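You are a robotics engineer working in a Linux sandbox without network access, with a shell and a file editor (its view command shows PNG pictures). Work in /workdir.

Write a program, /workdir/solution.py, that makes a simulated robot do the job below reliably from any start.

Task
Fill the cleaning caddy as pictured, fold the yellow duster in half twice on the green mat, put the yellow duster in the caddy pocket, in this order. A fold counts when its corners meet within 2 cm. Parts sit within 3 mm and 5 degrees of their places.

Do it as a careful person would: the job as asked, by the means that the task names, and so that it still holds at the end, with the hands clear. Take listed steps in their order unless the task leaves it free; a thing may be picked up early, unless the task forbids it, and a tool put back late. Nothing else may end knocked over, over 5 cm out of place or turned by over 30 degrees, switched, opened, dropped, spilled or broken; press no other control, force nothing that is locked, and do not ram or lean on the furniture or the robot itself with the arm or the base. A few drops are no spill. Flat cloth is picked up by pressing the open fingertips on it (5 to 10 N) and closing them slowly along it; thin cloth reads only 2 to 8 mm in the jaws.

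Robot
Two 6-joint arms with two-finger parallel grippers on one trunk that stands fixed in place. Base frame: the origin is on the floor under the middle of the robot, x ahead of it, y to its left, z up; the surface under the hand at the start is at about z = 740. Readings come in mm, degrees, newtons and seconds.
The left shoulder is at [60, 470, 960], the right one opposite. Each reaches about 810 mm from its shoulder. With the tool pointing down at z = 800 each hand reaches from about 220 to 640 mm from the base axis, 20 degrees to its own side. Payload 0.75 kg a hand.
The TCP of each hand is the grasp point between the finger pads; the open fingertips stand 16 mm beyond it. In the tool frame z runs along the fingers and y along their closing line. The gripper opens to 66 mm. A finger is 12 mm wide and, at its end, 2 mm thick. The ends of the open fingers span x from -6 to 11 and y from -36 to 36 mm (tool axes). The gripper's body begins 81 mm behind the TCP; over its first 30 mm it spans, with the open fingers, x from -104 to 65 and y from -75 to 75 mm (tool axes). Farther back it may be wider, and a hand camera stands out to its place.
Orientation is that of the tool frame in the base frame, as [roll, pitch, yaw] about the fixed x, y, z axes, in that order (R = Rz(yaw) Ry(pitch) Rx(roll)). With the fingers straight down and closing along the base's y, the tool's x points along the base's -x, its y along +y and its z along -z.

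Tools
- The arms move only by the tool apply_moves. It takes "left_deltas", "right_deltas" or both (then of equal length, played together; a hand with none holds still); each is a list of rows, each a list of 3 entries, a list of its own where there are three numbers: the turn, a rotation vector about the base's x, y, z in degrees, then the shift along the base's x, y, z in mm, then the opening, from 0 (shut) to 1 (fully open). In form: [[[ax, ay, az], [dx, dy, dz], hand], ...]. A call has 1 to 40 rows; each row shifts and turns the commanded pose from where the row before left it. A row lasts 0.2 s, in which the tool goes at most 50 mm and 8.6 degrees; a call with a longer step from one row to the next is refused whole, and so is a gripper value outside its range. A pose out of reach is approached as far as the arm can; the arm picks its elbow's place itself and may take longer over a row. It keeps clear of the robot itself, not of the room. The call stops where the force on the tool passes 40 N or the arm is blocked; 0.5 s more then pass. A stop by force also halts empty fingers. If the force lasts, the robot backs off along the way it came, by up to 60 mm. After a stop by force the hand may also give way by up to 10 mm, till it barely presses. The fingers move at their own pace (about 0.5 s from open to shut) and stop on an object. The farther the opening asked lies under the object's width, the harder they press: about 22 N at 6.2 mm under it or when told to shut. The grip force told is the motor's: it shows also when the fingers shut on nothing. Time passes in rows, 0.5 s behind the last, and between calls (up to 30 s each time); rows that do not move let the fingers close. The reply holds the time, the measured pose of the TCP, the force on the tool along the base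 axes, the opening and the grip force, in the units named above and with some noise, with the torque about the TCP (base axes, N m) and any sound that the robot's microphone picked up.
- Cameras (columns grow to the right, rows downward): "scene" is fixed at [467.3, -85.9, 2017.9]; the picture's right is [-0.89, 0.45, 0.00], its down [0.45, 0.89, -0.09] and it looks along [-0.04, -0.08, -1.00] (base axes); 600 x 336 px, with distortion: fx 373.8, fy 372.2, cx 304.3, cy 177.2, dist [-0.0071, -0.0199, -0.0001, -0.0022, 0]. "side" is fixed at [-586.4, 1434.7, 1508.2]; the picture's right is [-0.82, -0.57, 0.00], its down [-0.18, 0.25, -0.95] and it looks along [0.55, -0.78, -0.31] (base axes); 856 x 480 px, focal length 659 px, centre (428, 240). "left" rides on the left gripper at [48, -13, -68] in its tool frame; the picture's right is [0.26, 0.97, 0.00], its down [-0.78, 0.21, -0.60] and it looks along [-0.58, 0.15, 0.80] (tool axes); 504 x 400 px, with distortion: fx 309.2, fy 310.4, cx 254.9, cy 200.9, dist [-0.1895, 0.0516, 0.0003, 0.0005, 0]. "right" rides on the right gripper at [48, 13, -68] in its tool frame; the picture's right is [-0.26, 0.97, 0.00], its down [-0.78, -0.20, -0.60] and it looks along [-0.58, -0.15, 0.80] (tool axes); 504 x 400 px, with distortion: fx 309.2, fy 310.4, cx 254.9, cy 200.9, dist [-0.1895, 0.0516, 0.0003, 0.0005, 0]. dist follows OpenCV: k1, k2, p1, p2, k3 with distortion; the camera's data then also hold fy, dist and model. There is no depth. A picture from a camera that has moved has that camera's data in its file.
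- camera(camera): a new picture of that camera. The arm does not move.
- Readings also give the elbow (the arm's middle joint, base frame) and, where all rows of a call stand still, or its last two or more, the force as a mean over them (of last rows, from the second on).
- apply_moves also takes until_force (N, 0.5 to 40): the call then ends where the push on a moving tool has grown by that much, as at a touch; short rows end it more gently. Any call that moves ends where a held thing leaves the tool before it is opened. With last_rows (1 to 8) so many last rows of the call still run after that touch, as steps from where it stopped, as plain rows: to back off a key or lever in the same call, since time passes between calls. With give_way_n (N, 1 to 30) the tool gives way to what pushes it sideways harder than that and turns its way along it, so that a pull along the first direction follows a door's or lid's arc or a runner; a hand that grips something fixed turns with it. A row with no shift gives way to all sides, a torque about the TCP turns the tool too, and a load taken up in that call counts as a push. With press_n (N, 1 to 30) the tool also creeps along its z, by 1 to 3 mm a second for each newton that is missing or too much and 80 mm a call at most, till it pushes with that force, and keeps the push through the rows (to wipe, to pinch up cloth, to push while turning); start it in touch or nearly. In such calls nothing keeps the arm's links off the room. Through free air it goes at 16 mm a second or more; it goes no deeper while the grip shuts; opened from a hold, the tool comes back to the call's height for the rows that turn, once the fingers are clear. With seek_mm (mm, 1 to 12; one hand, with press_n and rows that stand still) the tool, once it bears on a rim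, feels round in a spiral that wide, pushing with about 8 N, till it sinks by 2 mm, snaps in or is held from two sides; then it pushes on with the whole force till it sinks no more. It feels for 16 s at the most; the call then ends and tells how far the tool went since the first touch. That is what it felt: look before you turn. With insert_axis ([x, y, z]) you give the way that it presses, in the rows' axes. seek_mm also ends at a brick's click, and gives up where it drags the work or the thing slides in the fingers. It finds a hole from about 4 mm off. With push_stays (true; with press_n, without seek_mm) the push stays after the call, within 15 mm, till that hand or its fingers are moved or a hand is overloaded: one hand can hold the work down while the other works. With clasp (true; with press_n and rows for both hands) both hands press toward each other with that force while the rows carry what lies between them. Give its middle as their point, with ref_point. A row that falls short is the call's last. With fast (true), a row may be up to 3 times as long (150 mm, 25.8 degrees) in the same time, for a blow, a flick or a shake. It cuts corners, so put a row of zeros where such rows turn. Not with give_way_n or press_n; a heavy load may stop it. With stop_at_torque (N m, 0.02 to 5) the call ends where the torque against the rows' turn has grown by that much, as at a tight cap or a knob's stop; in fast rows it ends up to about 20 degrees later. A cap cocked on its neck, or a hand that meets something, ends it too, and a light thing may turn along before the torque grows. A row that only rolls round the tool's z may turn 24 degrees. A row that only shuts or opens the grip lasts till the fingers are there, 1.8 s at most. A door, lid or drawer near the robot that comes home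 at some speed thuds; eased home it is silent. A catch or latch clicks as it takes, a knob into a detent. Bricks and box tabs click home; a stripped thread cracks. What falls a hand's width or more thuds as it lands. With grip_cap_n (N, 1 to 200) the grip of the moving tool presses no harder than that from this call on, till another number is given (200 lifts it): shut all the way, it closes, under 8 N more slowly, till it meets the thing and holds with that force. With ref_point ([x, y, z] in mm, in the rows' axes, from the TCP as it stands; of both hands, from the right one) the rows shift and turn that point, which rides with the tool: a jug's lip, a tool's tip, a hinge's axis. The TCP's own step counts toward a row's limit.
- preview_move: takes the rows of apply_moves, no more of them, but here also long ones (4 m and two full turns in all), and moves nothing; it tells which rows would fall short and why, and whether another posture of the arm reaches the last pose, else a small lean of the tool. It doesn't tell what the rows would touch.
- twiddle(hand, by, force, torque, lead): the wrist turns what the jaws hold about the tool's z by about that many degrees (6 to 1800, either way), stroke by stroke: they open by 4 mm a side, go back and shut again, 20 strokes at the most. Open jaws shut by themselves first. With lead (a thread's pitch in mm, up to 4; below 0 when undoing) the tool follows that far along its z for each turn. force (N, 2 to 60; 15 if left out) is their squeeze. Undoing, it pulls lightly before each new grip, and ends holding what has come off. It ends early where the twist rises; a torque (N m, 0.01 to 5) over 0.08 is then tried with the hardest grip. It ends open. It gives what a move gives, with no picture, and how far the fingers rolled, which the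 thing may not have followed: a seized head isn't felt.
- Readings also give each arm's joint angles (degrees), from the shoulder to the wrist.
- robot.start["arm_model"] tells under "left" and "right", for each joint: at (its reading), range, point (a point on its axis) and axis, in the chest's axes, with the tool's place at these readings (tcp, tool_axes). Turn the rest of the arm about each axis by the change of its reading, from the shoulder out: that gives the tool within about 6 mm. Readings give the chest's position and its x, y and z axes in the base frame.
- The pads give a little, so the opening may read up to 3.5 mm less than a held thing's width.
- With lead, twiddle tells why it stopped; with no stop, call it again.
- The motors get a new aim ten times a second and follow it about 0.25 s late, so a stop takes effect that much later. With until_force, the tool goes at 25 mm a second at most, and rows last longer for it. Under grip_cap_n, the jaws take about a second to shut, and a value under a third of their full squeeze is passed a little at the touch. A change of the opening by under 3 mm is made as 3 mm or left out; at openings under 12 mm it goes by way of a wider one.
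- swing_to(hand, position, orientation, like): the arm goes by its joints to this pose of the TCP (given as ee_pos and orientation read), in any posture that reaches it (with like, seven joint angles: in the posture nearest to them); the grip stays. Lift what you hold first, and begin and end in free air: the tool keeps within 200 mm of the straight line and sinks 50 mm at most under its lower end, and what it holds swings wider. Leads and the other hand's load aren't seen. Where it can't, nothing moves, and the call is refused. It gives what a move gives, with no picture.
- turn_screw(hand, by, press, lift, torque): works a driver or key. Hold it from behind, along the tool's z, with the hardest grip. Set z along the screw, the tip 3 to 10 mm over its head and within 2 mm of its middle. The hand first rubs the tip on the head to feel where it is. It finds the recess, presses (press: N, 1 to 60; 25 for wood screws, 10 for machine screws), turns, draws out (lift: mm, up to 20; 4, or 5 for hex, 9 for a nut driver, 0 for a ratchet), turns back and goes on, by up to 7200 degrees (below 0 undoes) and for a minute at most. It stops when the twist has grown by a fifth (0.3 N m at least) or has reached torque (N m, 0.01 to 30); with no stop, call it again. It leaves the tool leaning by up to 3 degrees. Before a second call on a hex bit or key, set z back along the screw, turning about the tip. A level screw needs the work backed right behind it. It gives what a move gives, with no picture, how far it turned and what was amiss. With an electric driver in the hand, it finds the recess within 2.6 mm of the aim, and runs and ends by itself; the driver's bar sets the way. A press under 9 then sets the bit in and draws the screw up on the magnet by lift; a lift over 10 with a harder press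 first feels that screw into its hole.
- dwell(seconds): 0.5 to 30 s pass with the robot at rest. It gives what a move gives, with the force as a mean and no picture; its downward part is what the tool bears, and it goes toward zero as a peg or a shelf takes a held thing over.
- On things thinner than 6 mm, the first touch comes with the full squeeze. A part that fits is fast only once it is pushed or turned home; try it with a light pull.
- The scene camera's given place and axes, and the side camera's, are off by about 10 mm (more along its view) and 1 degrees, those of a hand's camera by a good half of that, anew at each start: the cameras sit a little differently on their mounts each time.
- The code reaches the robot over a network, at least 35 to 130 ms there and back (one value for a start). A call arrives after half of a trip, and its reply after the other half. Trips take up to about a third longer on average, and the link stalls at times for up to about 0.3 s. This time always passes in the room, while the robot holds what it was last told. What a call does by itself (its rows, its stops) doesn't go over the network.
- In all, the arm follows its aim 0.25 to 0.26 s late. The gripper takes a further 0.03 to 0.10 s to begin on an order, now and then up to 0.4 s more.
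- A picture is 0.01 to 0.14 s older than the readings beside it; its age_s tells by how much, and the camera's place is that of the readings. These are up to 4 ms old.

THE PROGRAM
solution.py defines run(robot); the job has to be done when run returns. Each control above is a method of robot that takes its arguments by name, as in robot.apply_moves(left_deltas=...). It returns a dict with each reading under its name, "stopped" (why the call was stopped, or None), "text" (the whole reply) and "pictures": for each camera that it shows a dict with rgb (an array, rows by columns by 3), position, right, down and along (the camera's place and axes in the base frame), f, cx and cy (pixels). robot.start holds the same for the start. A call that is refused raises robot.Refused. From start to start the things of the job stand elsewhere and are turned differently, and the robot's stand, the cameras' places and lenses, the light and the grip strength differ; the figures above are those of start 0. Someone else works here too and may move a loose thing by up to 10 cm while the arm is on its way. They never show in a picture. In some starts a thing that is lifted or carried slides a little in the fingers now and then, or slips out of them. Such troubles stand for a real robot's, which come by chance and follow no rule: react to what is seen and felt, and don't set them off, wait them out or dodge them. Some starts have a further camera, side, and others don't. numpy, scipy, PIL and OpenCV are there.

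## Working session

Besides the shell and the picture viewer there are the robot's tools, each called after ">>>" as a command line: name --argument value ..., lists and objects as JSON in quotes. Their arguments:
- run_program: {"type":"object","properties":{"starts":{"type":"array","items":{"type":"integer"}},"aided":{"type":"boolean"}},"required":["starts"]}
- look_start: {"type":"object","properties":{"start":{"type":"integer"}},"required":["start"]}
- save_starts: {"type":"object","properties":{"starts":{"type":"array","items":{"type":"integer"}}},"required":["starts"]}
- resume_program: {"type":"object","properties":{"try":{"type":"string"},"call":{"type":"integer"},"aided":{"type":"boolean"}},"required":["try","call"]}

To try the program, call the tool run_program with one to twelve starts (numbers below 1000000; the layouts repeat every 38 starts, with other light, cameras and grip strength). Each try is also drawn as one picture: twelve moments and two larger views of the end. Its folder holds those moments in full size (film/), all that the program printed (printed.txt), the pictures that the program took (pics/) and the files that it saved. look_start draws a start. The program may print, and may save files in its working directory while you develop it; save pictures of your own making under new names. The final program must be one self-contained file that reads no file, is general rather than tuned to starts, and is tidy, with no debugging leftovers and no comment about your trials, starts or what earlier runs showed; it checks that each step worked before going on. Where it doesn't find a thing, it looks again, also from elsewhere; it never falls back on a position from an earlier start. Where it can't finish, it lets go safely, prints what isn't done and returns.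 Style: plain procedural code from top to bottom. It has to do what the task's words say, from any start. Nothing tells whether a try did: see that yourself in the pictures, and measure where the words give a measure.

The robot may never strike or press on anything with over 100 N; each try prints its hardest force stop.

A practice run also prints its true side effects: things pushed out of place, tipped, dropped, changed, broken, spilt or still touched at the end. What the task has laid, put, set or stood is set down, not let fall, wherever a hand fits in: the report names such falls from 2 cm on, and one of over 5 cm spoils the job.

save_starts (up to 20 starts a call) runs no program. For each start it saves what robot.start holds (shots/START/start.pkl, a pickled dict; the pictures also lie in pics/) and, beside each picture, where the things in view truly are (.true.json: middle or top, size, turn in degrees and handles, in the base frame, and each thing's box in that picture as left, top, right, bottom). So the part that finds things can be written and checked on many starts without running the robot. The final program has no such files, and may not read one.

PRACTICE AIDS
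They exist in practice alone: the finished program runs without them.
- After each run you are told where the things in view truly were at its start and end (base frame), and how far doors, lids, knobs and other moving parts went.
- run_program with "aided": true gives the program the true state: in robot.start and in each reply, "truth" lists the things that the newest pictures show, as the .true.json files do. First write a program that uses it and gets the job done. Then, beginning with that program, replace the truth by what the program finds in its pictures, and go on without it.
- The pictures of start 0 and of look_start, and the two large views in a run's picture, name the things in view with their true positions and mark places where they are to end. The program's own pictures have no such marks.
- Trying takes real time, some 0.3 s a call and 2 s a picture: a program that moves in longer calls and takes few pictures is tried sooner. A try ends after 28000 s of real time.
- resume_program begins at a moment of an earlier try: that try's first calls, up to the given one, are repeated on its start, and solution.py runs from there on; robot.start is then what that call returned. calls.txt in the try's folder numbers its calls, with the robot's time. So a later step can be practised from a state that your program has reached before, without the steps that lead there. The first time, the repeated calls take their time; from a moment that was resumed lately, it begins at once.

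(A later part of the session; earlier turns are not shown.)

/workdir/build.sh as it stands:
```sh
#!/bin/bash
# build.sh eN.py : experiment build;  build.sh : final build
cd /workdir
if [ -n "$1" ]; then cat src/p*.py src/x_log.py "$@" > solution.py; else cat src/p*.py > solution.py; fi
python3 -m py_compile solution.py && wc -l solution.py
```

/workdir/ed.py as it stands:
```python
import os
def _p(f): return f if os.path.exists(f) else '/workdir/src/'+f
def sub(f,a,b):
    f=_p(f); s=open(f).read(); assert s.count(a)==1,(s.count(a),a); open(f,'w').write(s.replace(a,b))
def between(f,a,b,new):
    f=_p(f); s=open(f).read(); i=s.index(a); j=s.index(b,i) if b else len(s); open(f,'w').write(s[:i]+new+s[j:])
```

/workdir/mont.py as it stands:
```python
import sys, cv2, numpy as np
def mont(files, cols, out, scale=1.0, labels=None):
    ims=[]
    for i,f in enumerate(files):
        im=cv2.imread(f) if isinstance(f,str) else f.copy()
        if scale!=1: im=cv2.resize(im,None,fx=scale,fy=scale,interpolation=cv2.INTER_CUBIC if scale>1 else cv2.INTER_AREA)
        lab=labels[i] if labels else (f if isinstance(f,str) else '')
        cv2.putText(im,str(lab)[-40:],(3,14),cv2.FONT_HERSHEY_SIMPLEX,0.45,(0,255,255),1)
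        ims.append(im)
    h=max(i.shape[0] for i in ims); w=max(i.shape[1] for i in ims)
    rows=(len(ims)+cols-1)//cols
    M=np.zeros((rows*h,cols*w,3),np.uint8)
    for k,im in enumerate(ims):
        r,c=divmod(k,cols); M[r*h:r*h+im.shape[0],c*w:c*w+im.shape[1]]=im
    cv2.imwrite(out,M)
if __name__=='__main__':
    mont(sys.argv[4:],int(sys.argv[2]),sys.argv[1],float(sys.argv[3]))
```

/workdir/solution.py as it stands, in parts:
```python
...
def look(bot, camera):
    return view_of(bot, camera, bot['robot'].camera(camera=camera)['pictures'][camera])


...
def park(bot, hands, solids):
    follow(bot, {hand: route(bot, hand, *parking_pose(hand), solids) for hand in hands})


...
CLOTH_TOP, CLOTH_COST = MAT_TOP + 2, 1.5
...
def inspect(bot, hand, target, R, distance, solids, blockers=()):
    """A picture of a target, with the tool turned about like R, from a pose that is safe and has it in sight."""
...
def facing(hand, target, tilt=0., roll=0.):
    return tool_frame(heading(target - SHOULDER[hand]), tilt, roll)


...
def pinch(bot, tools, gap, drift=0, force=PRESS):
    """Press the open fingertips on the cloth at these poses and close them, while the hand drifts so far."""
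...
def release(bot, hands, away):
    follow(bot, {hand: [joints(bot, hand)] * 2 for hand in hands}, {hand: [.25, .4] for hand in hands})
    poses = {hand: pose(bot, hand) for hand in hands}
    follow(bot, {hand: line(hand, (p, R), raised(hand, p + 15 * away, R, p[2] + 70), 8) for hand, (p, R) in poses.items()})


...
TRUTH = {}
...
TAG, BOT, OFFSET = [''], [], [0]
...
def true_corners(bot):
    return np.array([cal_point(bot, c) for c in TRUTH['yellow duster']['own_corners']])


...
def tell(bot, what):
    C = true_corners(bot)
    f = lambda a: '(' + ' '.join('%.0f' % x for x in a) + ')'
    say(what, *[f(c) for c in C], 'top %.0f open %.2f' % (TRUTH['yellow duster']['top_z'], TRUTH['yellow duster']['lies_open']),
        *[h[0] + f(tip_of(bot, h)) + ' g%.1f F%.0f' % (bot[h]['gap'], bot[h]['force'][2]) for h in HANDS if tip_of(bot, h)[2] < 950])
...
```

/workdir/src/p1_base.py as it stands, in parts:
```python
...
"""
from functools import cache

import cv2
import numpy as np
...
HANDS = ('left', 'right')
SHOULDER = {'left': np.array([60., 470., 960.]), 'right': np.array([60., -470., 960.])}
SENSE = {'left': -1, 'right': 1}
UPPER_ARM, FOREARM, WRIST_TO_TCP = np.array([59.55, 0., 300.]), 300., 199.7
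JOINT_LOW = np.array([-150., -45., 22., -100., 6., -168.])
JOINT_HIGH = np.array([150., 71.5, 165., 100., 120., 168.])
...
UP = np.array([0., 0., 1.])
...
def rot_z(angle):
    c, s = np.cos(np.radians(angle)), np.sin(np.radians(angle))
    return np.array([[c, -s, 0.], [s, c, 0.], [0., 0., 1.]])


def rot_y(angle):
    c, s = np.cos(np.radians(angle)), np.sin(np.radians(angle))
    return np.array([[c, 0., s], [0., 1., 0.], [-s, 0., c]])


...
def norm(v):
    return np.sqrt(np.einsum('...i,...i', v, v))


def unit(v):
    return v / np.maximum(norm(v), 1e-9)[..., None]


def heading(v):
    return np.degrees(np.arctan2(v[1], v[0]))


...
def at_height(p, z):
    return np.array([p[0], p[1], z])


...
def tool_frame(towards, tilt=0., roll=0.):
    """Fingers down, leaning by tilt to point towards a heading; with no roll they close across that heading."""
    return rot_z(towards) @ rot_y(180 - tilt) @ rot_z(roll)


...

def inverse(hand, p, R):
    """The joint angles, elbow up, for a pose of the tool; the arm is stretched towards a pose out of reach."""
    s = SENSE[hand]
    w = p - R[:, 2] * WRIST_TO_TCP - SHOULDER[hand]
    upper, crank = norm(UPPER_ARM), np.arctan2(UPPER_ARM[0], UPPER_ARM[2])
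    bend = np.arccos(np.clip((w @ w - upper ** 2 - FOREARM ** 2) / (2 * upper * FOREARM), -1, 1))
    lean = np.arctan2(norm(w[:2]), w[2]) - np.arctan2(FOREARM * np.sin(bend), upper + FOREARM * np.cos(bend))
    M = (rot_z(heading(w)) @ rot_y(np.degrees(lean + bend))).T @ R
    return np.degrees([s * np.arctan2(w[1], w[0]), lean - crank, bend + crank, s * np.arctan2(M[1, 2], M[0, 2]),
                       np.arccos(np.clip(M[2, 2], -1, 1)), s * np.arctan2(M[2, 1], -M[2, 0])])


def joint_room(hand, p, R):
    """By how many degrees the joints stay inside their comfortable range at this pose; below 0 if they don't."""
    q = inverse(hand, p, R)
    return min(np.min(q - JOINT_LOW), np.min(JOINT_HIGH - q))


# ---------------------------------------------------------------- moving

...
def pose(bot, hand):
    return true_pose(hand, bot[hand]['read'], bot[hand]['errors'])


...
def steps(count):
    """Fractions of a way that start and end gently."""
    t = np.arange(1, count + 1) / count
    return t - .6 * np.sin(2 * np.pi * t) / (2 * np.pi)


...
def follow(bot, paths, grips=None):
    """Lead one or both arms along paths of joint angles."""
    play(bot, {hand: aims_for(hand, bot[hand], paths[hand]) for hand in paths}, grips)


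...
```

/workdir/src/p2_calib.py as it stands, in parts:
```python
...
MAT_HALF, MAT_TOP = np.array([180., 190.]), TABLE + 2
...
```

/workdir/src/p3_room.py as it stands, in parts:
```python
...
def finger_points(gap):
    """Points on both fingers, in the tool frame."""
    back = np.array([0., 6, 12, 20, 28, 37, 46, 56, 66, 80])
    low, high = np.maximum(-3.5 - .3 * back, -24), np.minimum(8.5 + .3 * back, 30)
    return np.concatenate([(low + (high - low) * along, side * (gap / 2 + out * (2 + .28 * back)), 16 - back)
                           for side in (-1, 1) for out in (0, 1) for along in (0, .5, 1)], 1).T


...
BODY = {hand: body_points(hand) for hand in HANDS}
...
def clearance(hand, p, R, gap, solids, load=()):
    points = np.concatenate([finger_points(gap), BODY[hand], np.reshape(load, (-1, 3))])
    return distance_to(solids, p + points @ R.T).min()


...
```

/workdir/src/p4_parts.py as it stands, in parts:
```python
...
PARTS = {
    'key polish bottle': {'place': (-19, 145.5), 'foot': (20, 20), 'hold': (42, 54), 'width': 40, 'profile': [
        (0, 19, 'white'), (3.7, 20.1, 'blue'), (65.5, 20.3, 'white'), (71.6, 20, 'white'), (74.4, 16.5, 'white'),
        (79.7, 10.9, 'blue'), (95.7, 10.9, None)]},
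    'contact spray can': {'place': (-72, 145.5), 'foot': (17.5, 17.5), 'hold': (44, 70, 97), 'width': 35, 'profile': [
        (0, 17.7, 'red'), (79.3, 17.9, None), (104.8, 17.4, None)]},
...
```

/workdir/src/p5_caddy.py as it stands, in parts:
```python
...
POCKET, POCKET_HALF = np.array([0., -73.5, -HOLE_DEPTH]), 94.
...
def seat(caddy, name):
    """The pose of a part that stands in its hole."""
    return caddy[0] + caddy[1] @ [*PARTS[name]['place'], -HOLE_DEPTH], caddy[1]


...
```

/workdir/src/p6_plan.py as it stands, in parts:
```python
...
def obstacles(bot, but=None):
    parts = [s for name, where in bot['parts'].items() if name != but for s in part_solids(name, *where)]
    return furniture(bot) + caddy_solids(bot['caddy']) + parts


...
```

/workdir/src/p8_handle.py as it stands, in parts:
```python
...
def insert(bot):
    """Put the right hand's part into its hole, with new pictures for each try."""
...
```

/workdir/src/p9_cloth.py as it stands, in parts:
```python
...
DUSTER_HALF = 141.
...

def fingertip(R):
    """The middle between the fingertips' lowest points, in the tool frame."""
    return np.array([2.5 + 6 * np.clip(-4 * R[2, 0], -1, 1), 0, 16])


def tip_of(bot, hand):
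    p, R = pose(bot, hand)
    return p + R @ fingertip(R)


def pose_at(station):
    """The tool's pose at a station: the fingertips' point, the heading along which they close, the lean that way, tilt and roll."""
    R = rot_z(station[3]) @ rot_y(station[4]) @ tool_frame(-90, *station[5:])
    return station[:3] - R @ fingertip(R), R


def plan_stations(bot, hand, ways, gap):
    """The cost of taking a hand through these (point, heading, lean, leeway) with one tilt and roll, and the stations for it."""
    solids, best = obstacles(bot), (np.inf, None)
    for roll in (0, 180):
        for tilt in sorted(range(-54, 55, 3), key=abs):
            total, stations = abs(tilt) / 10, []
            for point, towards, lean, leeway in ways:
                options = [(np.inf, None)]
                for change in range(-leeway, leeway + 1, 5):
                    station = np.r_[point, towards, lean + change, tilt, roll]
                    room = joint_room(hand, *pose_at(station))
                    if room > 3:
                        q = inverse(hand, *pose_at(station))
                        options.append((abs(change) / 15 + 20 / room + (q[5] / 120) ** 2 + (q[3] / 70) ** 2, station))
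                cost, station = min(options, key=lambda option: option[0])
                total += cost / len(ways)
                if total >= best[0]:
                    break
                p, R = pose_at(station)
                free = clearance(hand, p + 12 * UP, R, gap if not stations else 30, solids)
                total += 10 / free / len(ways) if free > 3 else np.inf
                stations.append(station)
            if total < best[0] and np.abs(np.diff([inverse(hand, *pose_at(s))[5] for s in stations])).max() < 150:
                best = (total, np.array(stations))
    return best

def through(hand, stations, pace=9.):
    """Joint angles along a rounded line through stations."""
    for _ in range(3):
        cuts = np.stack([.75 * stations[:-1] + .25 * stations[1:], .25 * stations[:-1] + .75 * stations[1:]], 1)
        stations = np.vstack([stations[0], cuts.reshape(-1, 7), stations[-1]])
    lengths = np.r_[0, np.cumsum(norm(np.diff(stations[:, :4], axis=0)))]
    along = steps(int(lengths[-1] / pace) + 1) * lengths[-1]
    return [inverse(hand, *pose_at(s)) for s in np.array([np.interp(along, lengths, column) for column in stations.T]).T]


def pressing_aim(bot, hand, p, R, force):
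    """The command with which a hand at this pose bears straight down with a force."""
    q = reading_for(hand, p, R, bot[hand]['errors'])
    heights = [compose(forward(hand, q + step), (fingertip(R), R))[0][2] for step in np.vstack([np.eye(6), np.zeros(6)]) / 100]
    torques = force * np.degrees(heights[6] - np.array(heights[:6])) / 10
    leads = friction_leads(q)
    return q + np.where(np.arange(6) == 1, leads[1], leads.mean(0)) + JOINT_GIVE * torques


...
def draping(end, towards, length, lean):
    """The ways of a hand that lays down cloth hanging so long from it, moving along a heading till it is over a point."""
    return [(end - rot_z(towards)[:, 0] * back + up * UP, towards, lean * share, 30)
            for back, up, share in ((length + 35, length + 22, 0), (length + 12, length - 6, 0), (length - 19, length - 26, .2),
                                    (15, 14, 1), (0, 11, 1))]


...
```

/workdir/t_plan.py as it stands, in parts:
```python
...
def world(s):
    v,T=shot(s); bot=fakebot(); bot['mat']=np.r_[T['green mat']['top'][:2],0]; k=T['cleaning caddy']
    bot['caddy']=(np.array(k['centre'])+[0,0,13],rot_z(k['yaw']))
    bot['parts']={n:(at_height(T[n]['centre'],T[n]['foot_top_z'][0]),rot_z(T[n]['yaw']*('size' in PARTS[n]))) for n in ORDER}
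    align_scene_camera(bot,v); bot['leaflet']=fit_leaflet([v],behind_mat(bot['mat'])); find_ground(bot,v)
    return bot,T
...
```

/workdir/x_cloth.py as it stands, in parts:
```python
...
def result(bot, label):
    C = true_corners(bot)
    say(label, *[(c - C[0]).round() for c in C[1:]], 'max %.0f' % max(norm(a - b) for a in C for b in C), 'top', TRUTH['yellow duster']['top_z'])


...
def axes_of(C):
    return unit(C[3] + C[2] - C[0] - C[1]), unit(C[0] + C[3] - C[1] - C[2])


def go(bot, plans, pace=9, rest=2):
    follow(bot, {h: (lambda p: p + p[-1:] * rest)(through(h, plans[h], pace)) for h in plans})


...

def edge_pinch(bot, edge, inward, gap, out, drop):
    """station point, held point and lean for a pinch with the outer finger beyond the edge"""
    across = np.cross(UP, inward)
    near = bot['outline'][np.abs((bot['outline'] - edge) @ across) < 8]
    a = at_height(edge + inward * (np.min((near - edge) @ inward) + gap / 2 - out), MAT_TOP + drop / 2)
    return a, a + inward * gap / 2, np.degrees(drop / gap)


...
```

View /workdir/start0/pics/000_scene.png

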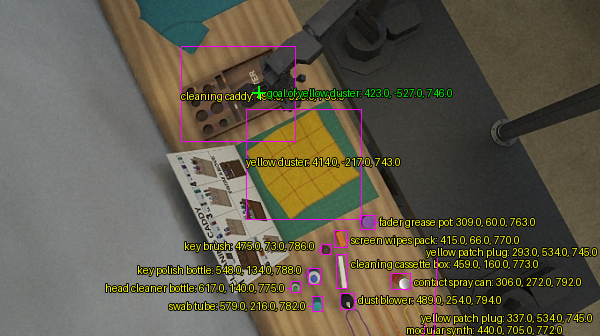

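```bash
cd /workdir && cat t_plan.py | head -30; cat src/p6_plan.py | head -40; nproc; cat > t_ls.py <<'E'
from dev import *
from t_plan import world
for s in range(38):
    bot,T=world(s)
    C=np.array(T['yellow duster']['own_corners'],float)
    u=unit(C[3] + C[2] - C[0] - C[1])
    pk=bot['caddy'][0]+bot['caddy'][1]@POCKET
    print(s,bot['mat'][:2].round(),'dust',(C.mean(0)[:2]-bot['mat'][:2]).round(),round(heading(u)),'pocket',pk[:2].round(),round(heading(bot['caddy'][1][:,0])))
E
python3 t_ls.py
```

```text
from dev import *
import time
ORDER=list(PARTS)
def world(s):
    v,T=shot(s); bot=fakebot(); bot['mat']=np.r_[T['green mat']['top'][:2],0]; k=T['cleaning caddy']
    bot['caddy']=(np.array(k['centre'])+[0,0,13],rot_z(k['yaw']))
    bot['parts']={n:(at_height(T[n]['centre'],T[n]['foot_top_z'][0]),rot_z(T[n]['yaw']*('size' in PARTS[n]))) for n in ORDER}
    align_scene_camera(bot,v); bot['leaflet']=fit_leaflet([v],behind_mat(bot['mat'])); find_ground(bot,v)
    return bot,T
def tl(t): return 'x' if t is None else '%d'%round(np.degrees(np.arccos(-t[1][2,2])))
if __name__=='__main__':
  for s in map(int,sys.argv[1:]):
    bot,T=world(s); o='%2d'%s; t=time.time()
    for n in ORDER:
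        st=seat(bot['caddy'],n); d=plan_carry(bot,'right',n,bot['parts'][n],[(0,st)]); c=plan_carry(bot,'left',n,bot['parts'][n],meeting_places(bot,n))
        o+=' |%s'%n.split()[1][:3]+(' R%s'%tl(d[2]) if d[0]<c[0]+1 else ' x' if c[1] is None else ' %s%s %.0f'%(tl(c[2]),'TMC'[int(c[3][0][2]-740)//2],c[0]))
        bot['parts'][n]=st
    print(o,'%.0fs'%(time.time()-t),flush=True)


# ---------------------------------------------------------------- choosing how to hold a part

PAD = np.array([2.5, 0., 0.])
ROOM_TO_GRIP, ROOM_TO_LET_GO, MIN_STRAIN = 18., 8., .6
CLOTH_TOP, CLOTH_COST = MAT_TOP + 2, 1.5


def obstacles(bot, but=None):
    parts = [s for name, where in bot['parts'].items() if name != but for s in part_solids(name, *where)]
    return furniture(bot) + caddy_solids(bot['caddy']) + parts


@cache
def grips_on(name):
    """Ways to hold a part: the tool's pose in the part's frame, the width between the pads, and a cost.

    A box is best held near the end that faces the hand's camera. Taken askew, it turns as the pads close.
    """
    part, found = PARTS[name], []
    length, width = part['size'][:2] if 'size' in part else (0, part['width'])
    best = min(0, 25 - length / 2)
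    sides = [(0, width, offset, abs(offset - best) / 12) for offset in {best, 0, min(0, 14 - length / 2), -best}]
    sides += [(0, width, min(0, 14 - length / 2) - 8, 3.5)]
    if 'size' in part:
        sides += [(skew, width, best, abs(skew) / 4) for skew in (-35, -20, 20, 35)]
        sides += [(90, length, 0, 1)] * (length < FULL_OPENING - 10)
    for towards, width, offset, extra in sides:
        for tilt in (-30, -15, 0, 10, 20, 30, 40, 46, 51, 55, 59, 64, 90):
            for height in part['hold']:
                R = tool_frame(towards, tilt)
                p = np.array([offset, 0, height]) - R @ PAD
                if distance_to(part_solids(name, np.zeros(3), np.eye(3)), p + BODY['right'] @ R.T).min() > 7:
                    found.append({'at': (p, R), 'width': width, 'cost': extra + (tilt / 35) ** 2 + (tilt < 0) + height / 80,
                                  'gap': min(width + ROOM_TO_GRIP + abs(wrap(towards, 90)) / 2, FULL_OPENING)})
    return sorted(found, key=lambda grip: grip['cost'])


def spins_of(name):
2
0 [ 410. -185.] dust [ -0. -30.] 6 pocket [ 423. -526.] -92
1 [ 460. -135.] dust [-4.  2.] 3 pocket [ 527. -426.] 91
2 [510. -35.] dust [-4.  2.] 3 pocket [ 549. -404.] 97
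3 [460. -85.] dust [ 6. 22.] 1 pocket [ 543. -438.] 103
4 [460.  15.] dust [17.  5.] 6 pocket [ 434. -359.] -80
5 [460. -35.] dust [-16. -12.] 0 pocket [ 628. -416.] 106
6 [460.  15.] dust [-15.  11.] -1 pocket [ 392. -360.] -80
7 [460.  15.] dust [16. -8.] 3 pocket [ 400. -365.] -84
8 [460.  15.] dust [ 10. -34.] 4 pocket [ 398. -350.] -93
9 [460. -85.] dust [-26.  12.] 4 pocket [ 620. -429.] 100
10 [460.  15.] dust [14. -8.] 3 pocket [ 370. -303.] -96
11 [460. -35.] dust [-6. 23.] 8 pocket [ 434. -500.] -3
12 [460.  15.] dust [-16.   4.] 1 pocket [ 400. -379.] -102
13 [460.  15.] dust [-14.  -9.] 9 pocket [ 566. -371.] 98
14 [460. -85.] dust [10. -6.] 6 pocket [ 380. -395.] -90
15 [460. -85.] dust [-18.  -7.] 1 pocket [ 405. -477.] -85
16 [ 510. -135.] dust [-4.  2.] 3 pocket [ 716. -496.] 93
17 [510. -35.] dust [6. 9.] 7 pocket [ 447. -500.] 7
18 [460. -35.] dust [-4.  2.] 3 pocket [ 485. -330.] -173
19 [ 460. -135.] dust [-10.  -8.] 0 pocket [ 455. -538.] -82
20 [460. -85.] dust [-14. -22.] 3 pocket [ 439. -442.] -85
21 [460. -85.] dust [ 10. -15.] 7 pocket [ 413. -422.] -94
22 [460.  15.] dust [-16.  32.] 1 pocket [ 424. -373.] -76
23 [410. -35.] dust [-8. 26.] 2 pocket [ 371. -401.] -88
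24 [460. -85.] dust [ -8. -13.] 4 pocket [ 460. -515.] -92
25 [460.  15.] dust [-16. -22.] 1 pocket [ 384. -356.] -86
26 [460. -85.] dust [-0. 17.] 7 pocket [ 429. -506.] -14
27 [460. -85.] dust [-10.  15.] 2 pocket [ 658. -474.] 83
28 [460.  15.] dust [-4.  2.] 3 pocket [ 493. -439.] 2
29 [460. -85.] dust [ 20. -18.] 5 pocket [ 452. -426.] -87
30 [460. -85.] dust [-4.  2.] 3 pocket [ 398. -440.] -88
31 [460. -35.] dust [-20.  18.] 3 pocket [ 584. -450.] 96
32 [460. -35.] dust [-8. 21.] 9 pocket [ 400. -440.] -69
33 [ 510. -135.] dust [  0. -14.] 3 pocket [ 587. -540.] 80
34 [ 460. -135.] dust [-4.  2.] 3 pocket [ 405. -529.] -75
35 [460.  15.] dust [14. 19.] 3 pocket [ 417. -367.] -81
36 [460.  15.] dust [-18.  17.] 4 pocket [ 552. -362.] 97
37 [510. -85.] dust [8. 2.] 2 pocket [ 594. -511.] 78
```

View /workdir/start0/pics/000_side.png

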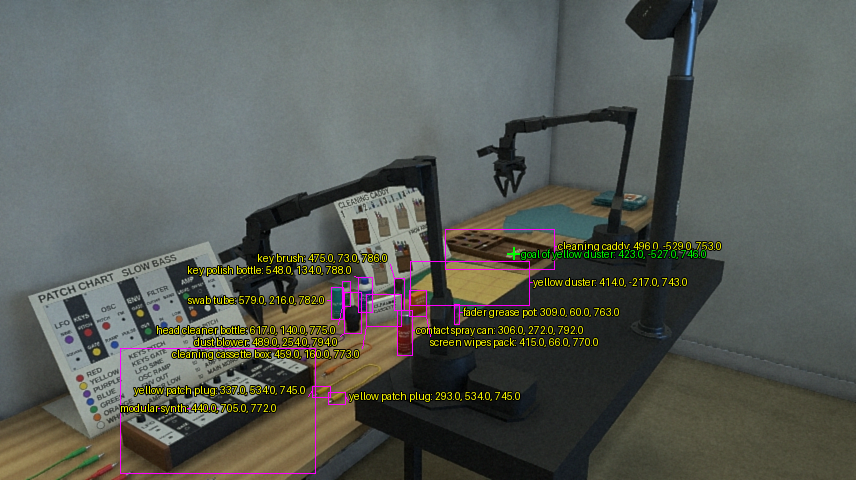

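```bash
cd /workdir && ls runs | grep 025; grep -v CONFIG runs/025_start*/say.txt | cut -c1-420 | head -24
```

```text
025_start24
[4 6s] left hand would fall short: row 1, 2, 3, 4, 5, 6, 7, 8, 9, 10 (row 1: joint 6 at its end (1 is at the shoulder); short by 232.0 mm and 47.0 degrees; another posture of the arm reaches the last pose)
right hand would fall short: row 1, 2, 3, 4, 5, 6, 7, 8, 9, 10 (row 1: joint 6 at its end (1 is at the shoulder); short by 205.0 mm and 57.0 degrees; another posture of the arm reaches the last pose)
[5 6s] left hand would fall short: row 2, 3, 4, 5, 6, 7, 8, 9, 10 (row 2: the arm would meet the robot's body; short by 49.0 mm and 0.0 degrees; another posture of the arm reaches the last pose)
right hand would fall short: row 1, 2, 3, 4, 5, 6, 7, 8, 9, 10 (row 1: joint 6 at its end (1 is at the shoulder); short by 205.0 mm and 57.0 degrees; another posture of the arm reaches the last pose)
[6 6s] left hand would fall short: row 1, 2, 3, 4, 5, 6, 7, 8, 9, 10 (row 1: joint 6 at its end (1 is at the shoulder); short by 233.0 mm and 47.0 degrees; another posture of the arm reaches the last pose)
[7 6s] left hand would fall short: row 2, 3, 4, 5, 6, 7, 8, 9, 10 (row 2: the arm would meet the robot's body; short by 49.0 mm and 0.0 degrees; another posture of the arm reaches the last pose)
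[8 6s] left hand would fall short: row 2, 3, 4, 5, 6, 7, 8, 9, 10 (row 2: the arm would meet the robot's body; short by 25.0 mm and 0.0 degrees; another posture of the arm reaches the last pose)
right hand would fall short: row 1, 2, 3, 4, 5, 6, 7, 8, 9, 10 (row 1: joint 6 at its end (1 is at the shoulder); short by 205.0 mm and 57.0 degrees; another posture of the arm reaches the last pose)
[9 6s] left hand would fall short: row 1, 2, 3, 4, 5, 6, 7, 8, 9, 10 (row 1: joint 6 at its end (1 is at the shoulder); short by 221.0 mm and 44.0 degrees; another posture of the arm reaches the last pose)
[10 6s] left hand would fall short: row 1, 2 (row 1: joint 6 at its end (1 is at the shoulder); short by 84.0 mm and 16.0 degrees; another posture of the arm reaches the last pose)
[11 6s] every row is in reach
[12 6s] left hand would fall short: row 1, 2 (row 1: joint 6 at its end (1 is at the shoulder); short by 82.0 mm and 16.0 degrees; another posture of the arm reaches the last pose)
[13 6s] every row is in reach
[14 6s] every row is in reach
[15 6s] every row is in reach
[16 6s] every row is in reach
[17 6s] every row is in reach
```

```bash
cd /workdir && cp -r src src_bak_ctx6 && cat > /tmp/ed1.py <<'E'
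import sys; sys.path.insert(0,'/workdir')
from ed import *
sub('p1_base.py',"return np.array([[c, -s, 0.], [s, c, 0.], [0., 0., 1.]])","return np.array([[c, s, 0 * c], [-s, c, 0 * c], [0 * c, 0 * c, 0 * c + 1]]).T")
sub('p1_base.py',"return np.array([[c, 0., s], [0., 1., 0.], [-s, 0., c]])","return np.array([[c, 0 * c, -s], [0 * c, 0 * c + 1, 0 * c], [s, 0 * c, c]]).T")
between('p1_base.py','def inverse(hand','# ---------------------------------------------------------------- moving','''def inverse(hand, p, R):
    """The joint angles, elbow up, for a pose or a list of poses; the arm is stretched towards a pose out of reach."""
    s = SENSE[hand]
    x, y, z = (p - R[..., 2] * WRIST_TO_TCP - SHOULDER[hand]).T
    upper, crank = norm(UPPER_ARM), np.arctan2(UPPER_ARM[0], UPPER_ARM[2])
    bend = np.arccos(np.clip((x * x + y * y + z * z - upper ** 2 - FOREARM ** 2) / (2 * upper * FOREARM), -1, 1))
    lean = np.arctan2(np.hypot(x, y), z) - np.arctan2(FOREARM * np.sin(bend), upper + FOREARM * np.cos(bend))
    M = (np.swapaxes(R, -1, -2) @ rot_z(heading((x, y))) @ rot_y(np.degrees(lean + bend))).T
    return np.degrees([s * np.arctan2(y, x), lean - crank, bend + crank, s * np.arctan2(M[1, 2], M[0, 2]),
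                       np.arccos(np.clip(M[2, 2], -1, 1)), s * np.arctan2(M[2, 1], -M[2, 0])]).T


def joint_room(hand, p, R):
    """By how many degrees the joints stay inside their comfortable range at this pose; below 0 if they don't."""
    q = inverse(hand, p, R)
    return np.minimum(q - JOINT_LOW, JOINT_HIGH - q).min(-1)


''')
between('p9_cloth.py','def fingertip(R)','def through(','''def fingertip(R):
    """The middle between the fingertips' lowest points, in the tool frame."""
    return np.multiply.outer(2.5 + 6 * np.clip(-4 * R[..., 2, 0], -1, 1), [1, 0, 0]) + [0, 0, 16]


def tip_of(bot, hand):
    p, R = pose(bot, hand)
    return p + R @ fingertip(R)


def pose_at(station):
    """The tool's pose at a station: the fingertips' point, the heading along which they close, the lean that way, tilt and roll."""
    towards, lean, tilt, roll = station.T[3:]
    R = rot_z(towards) @ rot_y(lean) @ tool_frame(-90, tilt, roll)
    return station[..., :3] - np.einsum('...ij,...j', R, fingertip(R)), R


def courses(hand, ways):
    """Costs and stations, cheapest first, of taking a hand through these (point, heading, lean, leeway) with one tilt and roll."""
    holds = np.array([(tilt, roll) for roll in (0, 180) for tilt in range(-54, 55, 3)])
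    total, stations, rolls = np.abs(holds[:, 0]) / 10, [], []
    for point, towards, lean, leeway in ways:
        changes = np.arange(-leeway, leeway + 1, 5)
        options = np.array([[(*point, towards, lean + change, *hold) for change in changes] for hold in holds])
        q = inverse(hand, *pose_at(options.reshape(-1, 7))).reshape(len(holds), -1, 6)
        room = np.minimum(q - JOINT_LOW, JOINT_HIGH - q).min(-1)
        costs = np.abs(changes) / 15 + 20 / np.maximum(room, 1) + (q[..., 5] / 120) ** 2 + (q[..., 3] / 70) ** 2
        costs[room < 3] = np.inf
        best = np.arange(len(holds)), costs.argmin(1)
        total += costs[best] / len(ways)
        stations.append(options[best])
        rolls.append(q[best][:, 5])
    total[np.abs(np.diff(rolls, axis=0)).max(0) > 150] = np.inf
    return [(total[i], np.array(stations)[:, i]) for i in np.argsort(total) if total[i] < np.inf]


def room_between(left, right):
    """How far apart the two hands stay at their stations."""
    left, right = ([p + np.concatenate([finger_points(40), BODY[hand]]) @ R.T for p, R in zip(*pose_at(stations))]
                   for hand, stations in zip(HANDS, (left, right)))
    return min(cKDTree(a).query(b)[0].min() for a, b in zip(left, right))


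def plan_stations(bot, ways, gap):
    """The cost of taking one or both hands along their ways, clear of things and of each other, and the stations for it."""
    solids, options = obstacles(bot), {hand: courses(hand, ways[hand]) for hand in ways}

    @cache
    def tightness(hand, i):
        free = min(clearance(hand, p + 12 * UP, R, gap, solids) for p, R in zip(*pose_at(options[hand][i][1])))
        return 10 / free if free > 3 else np.inf

    best = (np.inf, None)
    for choice in sorted(product(*(range(len(found)) for found in options.values())),
                         key=lambda choice: sum(options[hand][i][0] for hand, i in zip(ways, choice))):
        total = sum(options[hand][i][0] for hand, i in zip(ways, choice))
        if total >= best[0]:
            break
        plan = {hand: options[hand][i][1] for hand, i in zip(ways, choice)}
        total += sum(tightness(hand, i) for hand, i in zip(ways, choice))
        if len(plan) == 2 and total < best[0]:
            room = room_between(plan['left'], plan['right'])
            total += max(0, 60 - room) / 15 if room > 25 else np.inf
        if total < best[0]:
            best = (total, plan)
    return best


''')
between('p9_cloth.py','def through(','def pressing_aim','''def lead(bot, plan, part=slice(None), pace=8.):
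    """Lead one or both hands, in step, along a rounded line through a part of their stations."""
    stations = np.stack([plan[hand][part] for hand in plan], 1)
    for _ in range(3):
        cuts = np.stack([.75 * stations[:-1] + .25 * stations[1:], .25 * stations[:-1] + .75 * stations[1:]], 1)
        stations = np.concatenate([stations[:1], *cuts, stations[-1:]])
    lengths = np.r_[0, np.cumsum(norm(np.diff(stations[..., :4], axis=0)).max(1))]
    along = np.r_[steps(int(lengths[-1] / pace) + 1), 1, 1] * lengths[-1]
    follow(bot, {hand: inverse(hand, *pose_at(np.array([np.interp(along, lengths, column) for column in stations[:, i].T]).T))
                 for i, hand in enumerate(plan)})


''')
sub('p1_base.py',"from functools import cache\n","from functools import cache\nfrom itertools import product\n")
E
python3 /tmp/ed1.py && ./build.sh && head -20 dev.py && cat > t_two.py <<'E'
from dev import *
from t_plan import world
import time
def cheap(ways): 
    r=0
    for h in ways:
        c=courses(h,ways[h]); r+=c[0][0] if c else np.inf
    return r
def ways1(C,centre,th,lean=25,gap=40,inset=9):
    u,v=unit(C[3] + C[2] - C[0] - C[1]), unit(C[0] + C[3] - C[1] - C[2]); L=DUSTER_HALF-gap/2
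    U,V=rot_z(th).T[:2]; W={}
    for h in HANDS:
        s=-SENSE[h]*(DUSTER_HALF-inset); a=C.mean(0)+s*v
        W[h]=[(a,heading(u),0,0),(a+L*UP,heading(u),0,30)]+draping(centre+U*(70-gap/2)+s*V,th,L,lean)
    return W
def ways2(centre,th,near,sgn,shift,lean=25,gap=40):
    U,V=rot_z(th).T[:2]; L=DUSTER_HALF-gap/2; W={}; t=th+90*sgn
    for h in HANDS:
        a=centre+U*(-80 if h==near else 62)
        W[h]=[(a,t,0,0),(a+L*UP,t,0,30)]+draping(a+sgn*V*(shift-gap/2),t,L,lean)
    return W
if __name__=='__main__':
  for s in (0,23,4,5,3,1,2,37,16):
    bot,T=world(s); bot['parts']={n:seat(bot['caddy'],n) for n in PARTS}; t=time.time()
    C=np.array(T['yellow duster']['own_corners'],float); C[:,2]=744
    mat=at_height(bot['mat'],MAT_TOP); print(s,mat[:2])
    for th in (-60,-45,-30,-15,0,15,30,45,60,75,90):
        best=[]
        ext=np.abs(rot_z(th)[:2,:2])@[72,143]
        for dx in np.linspace(-1,1,5)*(180-ext[0]):
            for dy in np.linspace(-1,1,3)*(190-ext[1]):
                c=mat+[dx,dy,0]
                c1=cheap(ways1(C,c,th))
                if c1<np.inf:
                    for near in HANDS[:1]:
                        for shift in (40,):
                            c2=cheap(ways2(c,th,near,-1,shift))
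                            if c2<np.inf: best.append((c1+c2,c,near,shift))
        out=[]
        for b in sorted(best,key=lambda b:b[0])[:3]:
            k1,p1=plan_stations(bot,ways1(C,b[1],th),40); k2,p2=plan_stations(bot,ways2(b[1],th,b[2],-1,b[3]),40)
            if k1+k2<np.inf: out.append((k1+k2,'  th %d c %s k1 %.1f k2 %.1f'%(th,b[1][:2].round(),k1,k2)+''.join(' '+str(p[h][-1,4:].astype(int)) for p in (p1,p2) for h in HANDS)))
        if out: print(min(out)[1],flush=True)
    print('%.0fs'%(time.time()-t))
E
timeout 560 python3 t_two.py
```

```text
1792 solution.py
"""offline helpers: exec the src parts into one namespace"""
import glob,pickle,json,sys,numpy as np,cv2
np.set_printoptions(precision=2,suppress=True,linewidth=200)
for f in sorted(glob.glob('/workdir/src/p*.py')): exec(compile(open(f).read(),f,'exec'),globals())
from mont import mont
def fakebot():
    return {'gains':{},**{h:dict(errors=0*ERROR_SPREAD,gap=66.) for h in HANDS}}
def bgr(v): return np.clip(v['rgb'][...,::-1],0,255).astype(np.uint8).copy()
def dots(im,uv,col=(0,0,255),s=1,r=1):
    for u in np.asarray(uv).reshape(-1,2):
        if np.all(np.abs(u)<3000): cv2.circle(im,(int(round((u[0]+.5)*s*16-8)),int(round((u[1]+.5)*s*16-8))),int(r*16),col,-1,cv2.LINE_AA,4)
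    return im
def shot(s,cam='scene'):
    st=pickle.load(open(f'/workdir/shots/{s}/start.pkl','rb'))
    T={}
    for c in ('scene','left','right','side'):
        try:
            for t in json.load(open(f'/workdir/shots/{s}/pics/000_{c}.true.json'))['things']: T[t['name']]=t
        except FileNotFoundError: pass
    return (view_of(fakebot(),cam,st['pictures'][cam]) if cam in st['pictures'] else None),T
0 [ 410. -185.]
24s
23 [410. -35.]
  th -30 c [387. -35.] k1 4.3 k2 8.7 [-5  3  0] [ 25   0 180] [ 25 -18 180] [ 20   0 180]
  th -15 c [337. -35.] k1 3.7 k2 8.8 [10  3  0] [ 25   0 180] [10 -3  0] [ 25   6 180]
  th 0 c [302. -35.] k1 3.3 k2 10.0 [25  3  0] [ 25   0 180] [0 3 0] [ 25  12 180]
  th 15 c [337. -68.] k1 3.5 k2 9.6 [25  6  0] [ 25   0 180] [-5 -3  0] [ 25   6 180]
  th 30 c [364.  -5.] k1 3.9 k2 12.7 [25  0  0] [0 0 0] [ -5 -24 180] [ 25 -12 180]
97s
4 [460.  15.]
  th -15 c [387. -18.] k1 4.1 k2 13.0 [0 0 0] [ 25  -3 180] [ 20 -27 180] [ 20 -15 180]
  th 0 c [406. -32.] k1 4.2 k2 12.0 [10  6  0] [ 15   0 180] [  5 -39 180] [ 25 -15 180]
  th 15 c [387. -18.] k1 4.0 k2 12.0 [25  0  0] [ 10  -6 180] [ -5 -36 180] [ 25 -15 180]
  th 30 c [414.  15.] k1 4.6 k2 13.7 [25  0  0] [-5  0  0] [ -5 -24   0] [ 25 -27 180]
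49s
5 [460. -35.]
  th -15 c [387. -68.] k1 4.1 k2 8.8 [-5  6  0] [ 25   0 180] [  5 -24 180] [ 25   0 180]
  th 0 c [352. -82.] k1 3.8 k2 9.2 [15  6  0] [ 25   0 180] [-5 -3  0] [ 25   6 180]
  th 15 c [387. -35.] k1 3.9 k2 11.0 [25  6  0] [ 10   0 180] [ -5 -33 180] [ 25  -9 180]
55s
3 [460. -85.]
  th -15 c [387. -85.] k1 4.3 k2 8.7 [-5  6  0] [ 25   0 180] [  0 -24 180] [ 25   0 180]
  th 0 c [352. -85.] k1 3.9 k2 9.4 [10  6  0] [ 25   0 180] [-5 -3  0] [ 25   6 180]
  th 15 c [387. -52.] k1 4.0 k2 10.9 [25  6  0] [ 10   0 180] [ -5 -18 180] [ 25  -6 180]
36s
1 [ 460. -135.]
  th -15 c [ 387. -102.] k1 5.1 k2 8.7 [-5  9  0] [ 25   0 180] [ -5 -27 180] [ 25   0 180]
  th 0 c [352. -88.] k1 4.5 k2 9.7 [15  9  0] [ 25   0 180] [-5 -3  0] [ 25   6 180]
20s
2 [510. -35.]
  th -15 c [437. -68.] k1 5.5 k2 10.8 [-5  9  0] [ 25   0 180] [  5 -36 180] [ 25 -12 180]
  th 0 c [402. -82.] k1 4.3 k2 9.5 [0 6 0] [ 25   0 180] [ -5 -33 180] [ 25   0 180]
  th 15 c [437. -35.] k1 4.5 k2 13.9 [20  6  0] [  0   0 180] [ -5 -24   0] [ 25 -21 180]
31s
37 [510. -85.]
  th -15 c [437. -85.] k1 6.5 k2 9.6 [-5 18  0] [ 25   0 180] [  0 -33 180] [ 25  -6 180]
  th 0 c [402. -85.] k1 5.3 k2 9.5 [ 5 12  0] [ 25   0 180] [ -5 -33 180] [ 25   0 180]
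23s
16 [ 510. -135.]
  th -15 c [ 437. -102.] k1 7.7 k2 9.0 [-5 27  0] [ 25   0 180] [ -5 -33 180] [ 25   0 180]
  th 0 c [402. -88.] k1 6.3 k2 9.6 [10 21  0] [ 25   0 180] [ -5 -33 180] [ 25   0 180]
14s
```

```bash
cd /workdir && cat > t_two2.py <<'E'
from t_two import *
s=5
bot,T=world(s); bot['parts']={n:seat(bot['caddy'],n) for n in PARTS}
C=np.array(T['yellow duster']['own_corners'],float); C[:,2]=744
for c,th,sgn,shift in (([387,-68],-15,-1,40),([387,-68],-15,-1,100),([387,-68],-15,1,100),([387,-68],-15,1,140),([380,-60],0,-1,60),([380,-138],-30,-1,0),([380,-138],-20,1,140),([380,-100],-20,-1,0)):
    t=time.time(); W=ways2(np.r_[c,742.],th,'left',sgn,shift); k,p=plan_stations(bot,W,40); print(c,th,sgn,shift,round(k,1),'%.1fs'%(time.time()-t),[len(courses(h,W[h])) for h in HANDS])
    if p:
        print('  between',round(room_between(p['left'],p['right'])))
        for h in HANDS:
            P,R=pose_at(p[h]); print('  ',h,p[h][0,5:],'lean',p[h][:,4].astype(int),'room',joint_room(h,P,R).astype(int),'q6',inverse(h,P,R)[:,5].astype(int),'q4',inverse(h,P,R)[:,3].astype(int),'free',int(min(clearance(h,a+12*UP,b,40,obstacles(bot)) for a,b in zip(P,R))))
E
python3 t_two2.py
```

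```text
[387, -68] -15 -1 40 8.7 2.6s [43, 44]
  between 38
   left [-24. 180.] lean [ 0  0  0  0  5 10  5] room [20 31 41 39 39 14 14] q6 [72 64 58 62 65 68 69] q4 [-27 -22 -23 -24 -27 -28 -26] free 13
   right [  0. 180.] lean [ 0  0 30 25 15 25 25] room [17 27 19 20 18 25 24] q6 [59 59 55 55 58 31 28] q4 [ 0  0 16 13  7 28 30] free 14
[387, -68] -15 -1 100 9.1 0.9s [28, 53]
  between 27
   left [-18. 180.] lean [ 0  0  0  0  5 -5 -5] room [18 29 42 37 28 10  6] q6 [64 59 55 57 59 63 63] q4 [-18 -15 -15 -16 -19 -14 -14] free 11
   right [  0. 180.] lean [ 0  0 15  5  5 25 25] room [17 27 22 16 24 21 20] q6 [59 59 59 61 59 18 14] q4 [ 0  0  7  2  2 36 39] free 14
[387, -68] -15 1 100 9.6 2.3s [43, 36]
  between 36
   left [21.  0.] lean [ 0  0 10  0  5 10 10] room [19 30 22 17 27 21 19] q6 [68 61 62 61 63 65 64] q4 [-22 -19 -13 -18 -17 -19 -20] free 14
   right [6. 0.] lean [ 0  0  0  0  5 -5 -5] room [19 29 44 38 28 10  5] q6 [64 62 59 60 63 65 65] q4 [-6 -5 -5 -5 -7 -3 -3] free 13
[387, -68] -15 1 140 inf 0.1s [43, 0]
[380, -60] 0 -1 60 9.2 1.4s [35, 44]
  between 38
   left [-24. 180.] lean [ 0  0  0  0  5 -5 -5] room [14 24 48 42 32 14 10] q6 [86 79 81 83 81 86 85] q4 [-26 -24 -26 -26 -26 -25 -24] free 14
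   right [  0. 180.] lean [ 0  0 30 20 10 25 25] room [14 22 20 17 15 28 29] q6 [46 46 40 44 47 15 12] q4 [ 0  0 22 14  6 31 32] free 14
[380, -138] -30 -1 0 8.2 1.1s [31, 56]
  between 58
   left [-33. 180.] lean [ 0  0  0  0  5 20 15] room [16 28 27 26 31 12 13] q6 [67 57 43 50 57 60 62] q4 [-36 -28 -25 -29 -36 -43 -40] free 13
   right [  0. 180.] lean [ 0  0 25 15  5 20 20] room [29 41 23 19 16 23 20] q6 [68 68 68 71 72 53 51] q4 [ 0  0  8  4  1 16 17] free 14
[380, -138] -20 1 140 9.0 0.8s [26, 45]
  between 38
   left [24.  0.] lean [ 0  0 15  5  5 15 10] room [ 7 16 21 17 23 15 19] q6 [62 56 59 58 59 56 60] q4 [-22 -19 -11 -17 -18 -14 -20] free 14
   right [0. 0.] lean [ 0  0  0  0  5 -5 -5] room [27 39 46 41 31 14 10] q6 [59 59 56 58 61 62 63] q4 [ 0  0  0  0 -2  2  2] free 14
[380, -100] -20 -1 0 8.6 1.7s [37, 44]
  between 38
   left [-24. 180.] lean [ 0  0  0  0  5 15 10] room [16 27 38 36 40 14 15] q6 [66 59 49 53 58 62 63] q4 [-25 -21 -20 -22 -26 -30 -28] free 14
   right [  0. 180.] lean [ 0  0 30 25 15 25 25] room [23 34 17 18 17 23 21] q6 [62 62 61 61 63 38 35] q4 [ 0  0 13 11  6 25 28] free 14
```

```bash
cd /workdir && python3 - <<'E'
from ed import *
between('/workdir/x_cloth.py','def go(','def edge_pinch','''def overhang(bot, middle, towards, half):
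    """How far a rectangle sticks out over the mat's edges."""
    reach = np.abs(rot_z(towards - bot['mat'][2])[:2, :2]) @ half + np.abs((middle - at_height(bot['mat'], 0)) @ rot_z(bot['mat'][2]))[:2]
    return max(0, *(reach - MAT_HALF))


def folding(points, across, middle, towards, gap=40, lean=25):
    """The ways of both hands that lift the cloth by two points and lay it down, halved, with its middle at a place."""
    length, centre = DUSTER_HALF - gap / 2, (points['left'] + points['right']) / 2
    crease = middle + rot_z(towards)[:, 0] * (DUSTER_HALF - gap) / 2
    return {hand: [(p, across, 0, 0), (p + length * UP, across, 0, 30)]
            + draping(crease + rot_z(towards - across) @ at_height(p - centre, 0), towards, length, lean) for hand, p in points.items()}


def rough_cost(ways):
    return sum(min([np.inf] + [cost for cost, _ in courses(hand, ways[hand])]) for hand in ways)


def second_folds(bot, points, across):
    centre = (points['left'] + points['right']) / 2
    for shift in (-70, -35, 0):
        middle = at_height(centre + rot_z(across)[:, 0] * shift, MAT_TOP)
        yield overhang(bot, middle, across, [75, 78]) / 5, folding(points, across, middle, across)


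def first_fold(bot, inset=9, gap=40):
    quick_bearings(bot)
    bot['parts'] = {n: seat(bot['caddy'], n) for n in PARTS}
    TAG[0] = 'yellow duster 1'
    C = observe(bot, CLOTH_TOP)
    u, v = axes_of(C)
    points = {h: C.mean(0) - SENSE[h] * v * (DUSTER_HALF - inset) for h in HANDS}
    options = []
    for towards, dx, dy in product((0, -15, -30), (-100, -75, -50, -25), (-50, -25, 0, 25, 50, 75)):
        middle = at_height(bot['mat'], MAT_TOP) + [dx, dy, 0]
        over = overhang(bot, middle, towards, [75, DUSTER_HALF])
        if over < 50:
            ways = folding(points, heading(u), middle, towards)
            later = list(second_folds(bot, {h: middle + SENSE[h] * 70 * rot_z(towards)[:, 0] for h in HANDS}, towards - 90))[1]
            options.append((over / 8 + rough_cost(ways) + rough_cost(later[1]), over / 8, ways, later[1], towards, middle))
    best = (np.inf,)
    for rough, extra, ways, later, towards, middle in sorted(options, key=lambda o: o[0])[:8]:
        cost, plan = plan_stations(bot, ways, gap)
        cost += extra + plan_stations(bot, later, gap)[0]
        if cost < best[0]:
            best = (cost, plan, towards, middle, extra * 8)
    plan = best[1]
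    say('plan1 %.1f' % best[0], *best[2:], *[plan[h][-1, 4:] for h in HANDS])
    if DRY:
        return best
    pinch(bot, {h: pose_at(plan[h][0]) for h in HANDS}, gap)
    lead(bot, plan, slice(3), 9)
    lead(bot, plan, slice(2, None), 7)
    release(bot, HANDS, rot_z(best[2])[:, 0])
    T = true_corners(bot)
    say('RESULT', (T[3] - T[0]).round(), (T[2] - T[1]).round(), 'top', TRUTH['yellow duster']['top_z'])
    TAG[0] = 'yellow duster 2'
    return observe(bot, MAT_TOP + 3)


def edge_point(bot, near, inward, inset):
    """The point so far inside the outline, on the line through a point near its edge."""
    beside = bot['outline'][np.abs((bot['outline'] - near) @ np.cross(UP, inward)) < 6]
    return near + inward * (np.min((beside - near) @ inward) + inset)


def second_fold(bot, C, near_inset, far_inset, gap=40, force=6.5):
    u, v = axes_of(C)
    points = {'left': edge_point(bot, (C[0] + C[1]) / 2, u, near_inset), 'right': edge_point(bot, (C[2] + C[3]) / 2, -u, far_inset)}
    say('lip %.0f' % ((C[0] - points['left']) @ u + near_inset), 'span %.0f' % norm(points['left'] - points['right']))
    points['left'][2], points['right'][2] = MAT_TOP + 2, MAT_TOP + 4
    best = (np.inf,)
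    for extra, ways in second_folds(bot, points, heading(-v)):
        cost, plan = plan_stations(bot, ways, gap)
        best = min(best, (cost + extra, plan), key=lambda o: o[0])
    plan = best[1]
    say('plan2 %.1f' % best[0], *[plan[h][-1, 4:] for h in HANDS], 'apart %.0f' % room_between(plan['left'], plan['right']))
    pinch(bot, {h: pose_at(plan[h][0]) for h in HANDS}, gap, 0, force)
    tell(bot, 'closed2')
    for h in HANDS:
        look(bot, h)
    lead(bot, plan, slice(3), 9)
    tell(bot, 'hang2')
    look(bot, 'left')
    lead(bot, plan, slice(2, None), 7)
    release(bot, HANDS, -v)
    result(bot, 'RESULT2')


DRY = False


''')
E
grep -n "MAT_HALF" src/p2_calib.py | head -3
cat > e13.py <<'E'
def experiment(bot):
    C = first_fold(bot)
    inspect(bot, 'right', C.mean(0), facing('right', C.mean(0)), 250, obstacles(bot))
    park(bot, HANDS, obstacles(bot))
    second_fold(bot, C, 6, 9)
    TAG[0] = 'yellow duster 3'
    C = observe(bot, MAT_TOP + 8)
    inspect(bot, 'right', C.mean(0), facing('right', C.mean(0)), 250, obstacles(bot))
E
./build.sh x_cloth.py e13.py; cat > t_dry.py <<'E'
from t_plan import world
import time,sys
exec(open('solution.py').read())
DRY=True
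say=print
for s in map(int,sys.argv[1:]):
    bot,T=world(s); t=time.time()
    C=np.array(T['yellow duster']['own_corners'],float); C[:,2]=744
    quick_bearings=lambda b:None
    observe=lambda b,z:C
    print(s,bot['mat'][:2],end=' ')
    try: first_fold(bot)
    except Exception as e: print('fail',repr(e))
    print('   %.0fs'%(time.time()-t))
E
python3 t_dry.py 0 23 4 5 3 1 2 37 16
```

```text
5:MAT_HALF, MAT_TOP = np.array([180., 190.]), TABLE + 2
45:        outside = np.max(np.abs(around @ rot_z(angle))[..., :2] - MAT_HALF, -1)
79:        beyond = points[:, :2] @ normals.T - np.tile(MAT_HALF, 2)
2074 solution.py
0 [ 410. -185.] plan1 17.4 -15 [ 385. -135.  742.] 15.606969889447697 [-5. 21.  0.] [ 25.   0. 180.]
   20s
23 [410. -35.] plan1 12.2 0 [310. -60. 742.] 0.0 [25.  3.  0.] [ 25.   0. 180.]
   39s
4 [460.  15.] plan1 13.7 0 [360. -35. 742.] 1.0 [20.  6.  0.] [ 25.   0. 180.]
   42s
5 [460. -35.] plan1 13.0 0 [360. -60. 742.] 0.0 [15.  6.  0.] [ 25.   0. 180.]
   35s
3 [460. -85.] plan1 13.1 0 [360. -60. 742.] 0.0 [15.  6.  0.] [ 25.   0. 180.]
   32s
1 [ 460. -135.] plan1 14.1 0 [360. -85. 742.] 1.0 [15.  9.  0.] [ 25.   0. 180.]
   32s
2 [510. -35.] plan1 14.8 0 [410. -85. 742.] 1.0 [0. 6. 0.] [ 25.   0. 180.]
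   39s
37 [510. -85.] plan1 15.7 0 [410. -85. 742.] 0.0 [ 5. 12.  0.] [ 25.   0. 180.]
   29s
16 [ 510. -135.] plan1 16.7 0 [410. -85. 742.] 1.0 [10. 21.  0.] [ 25.   0. 180.]
   28s
```

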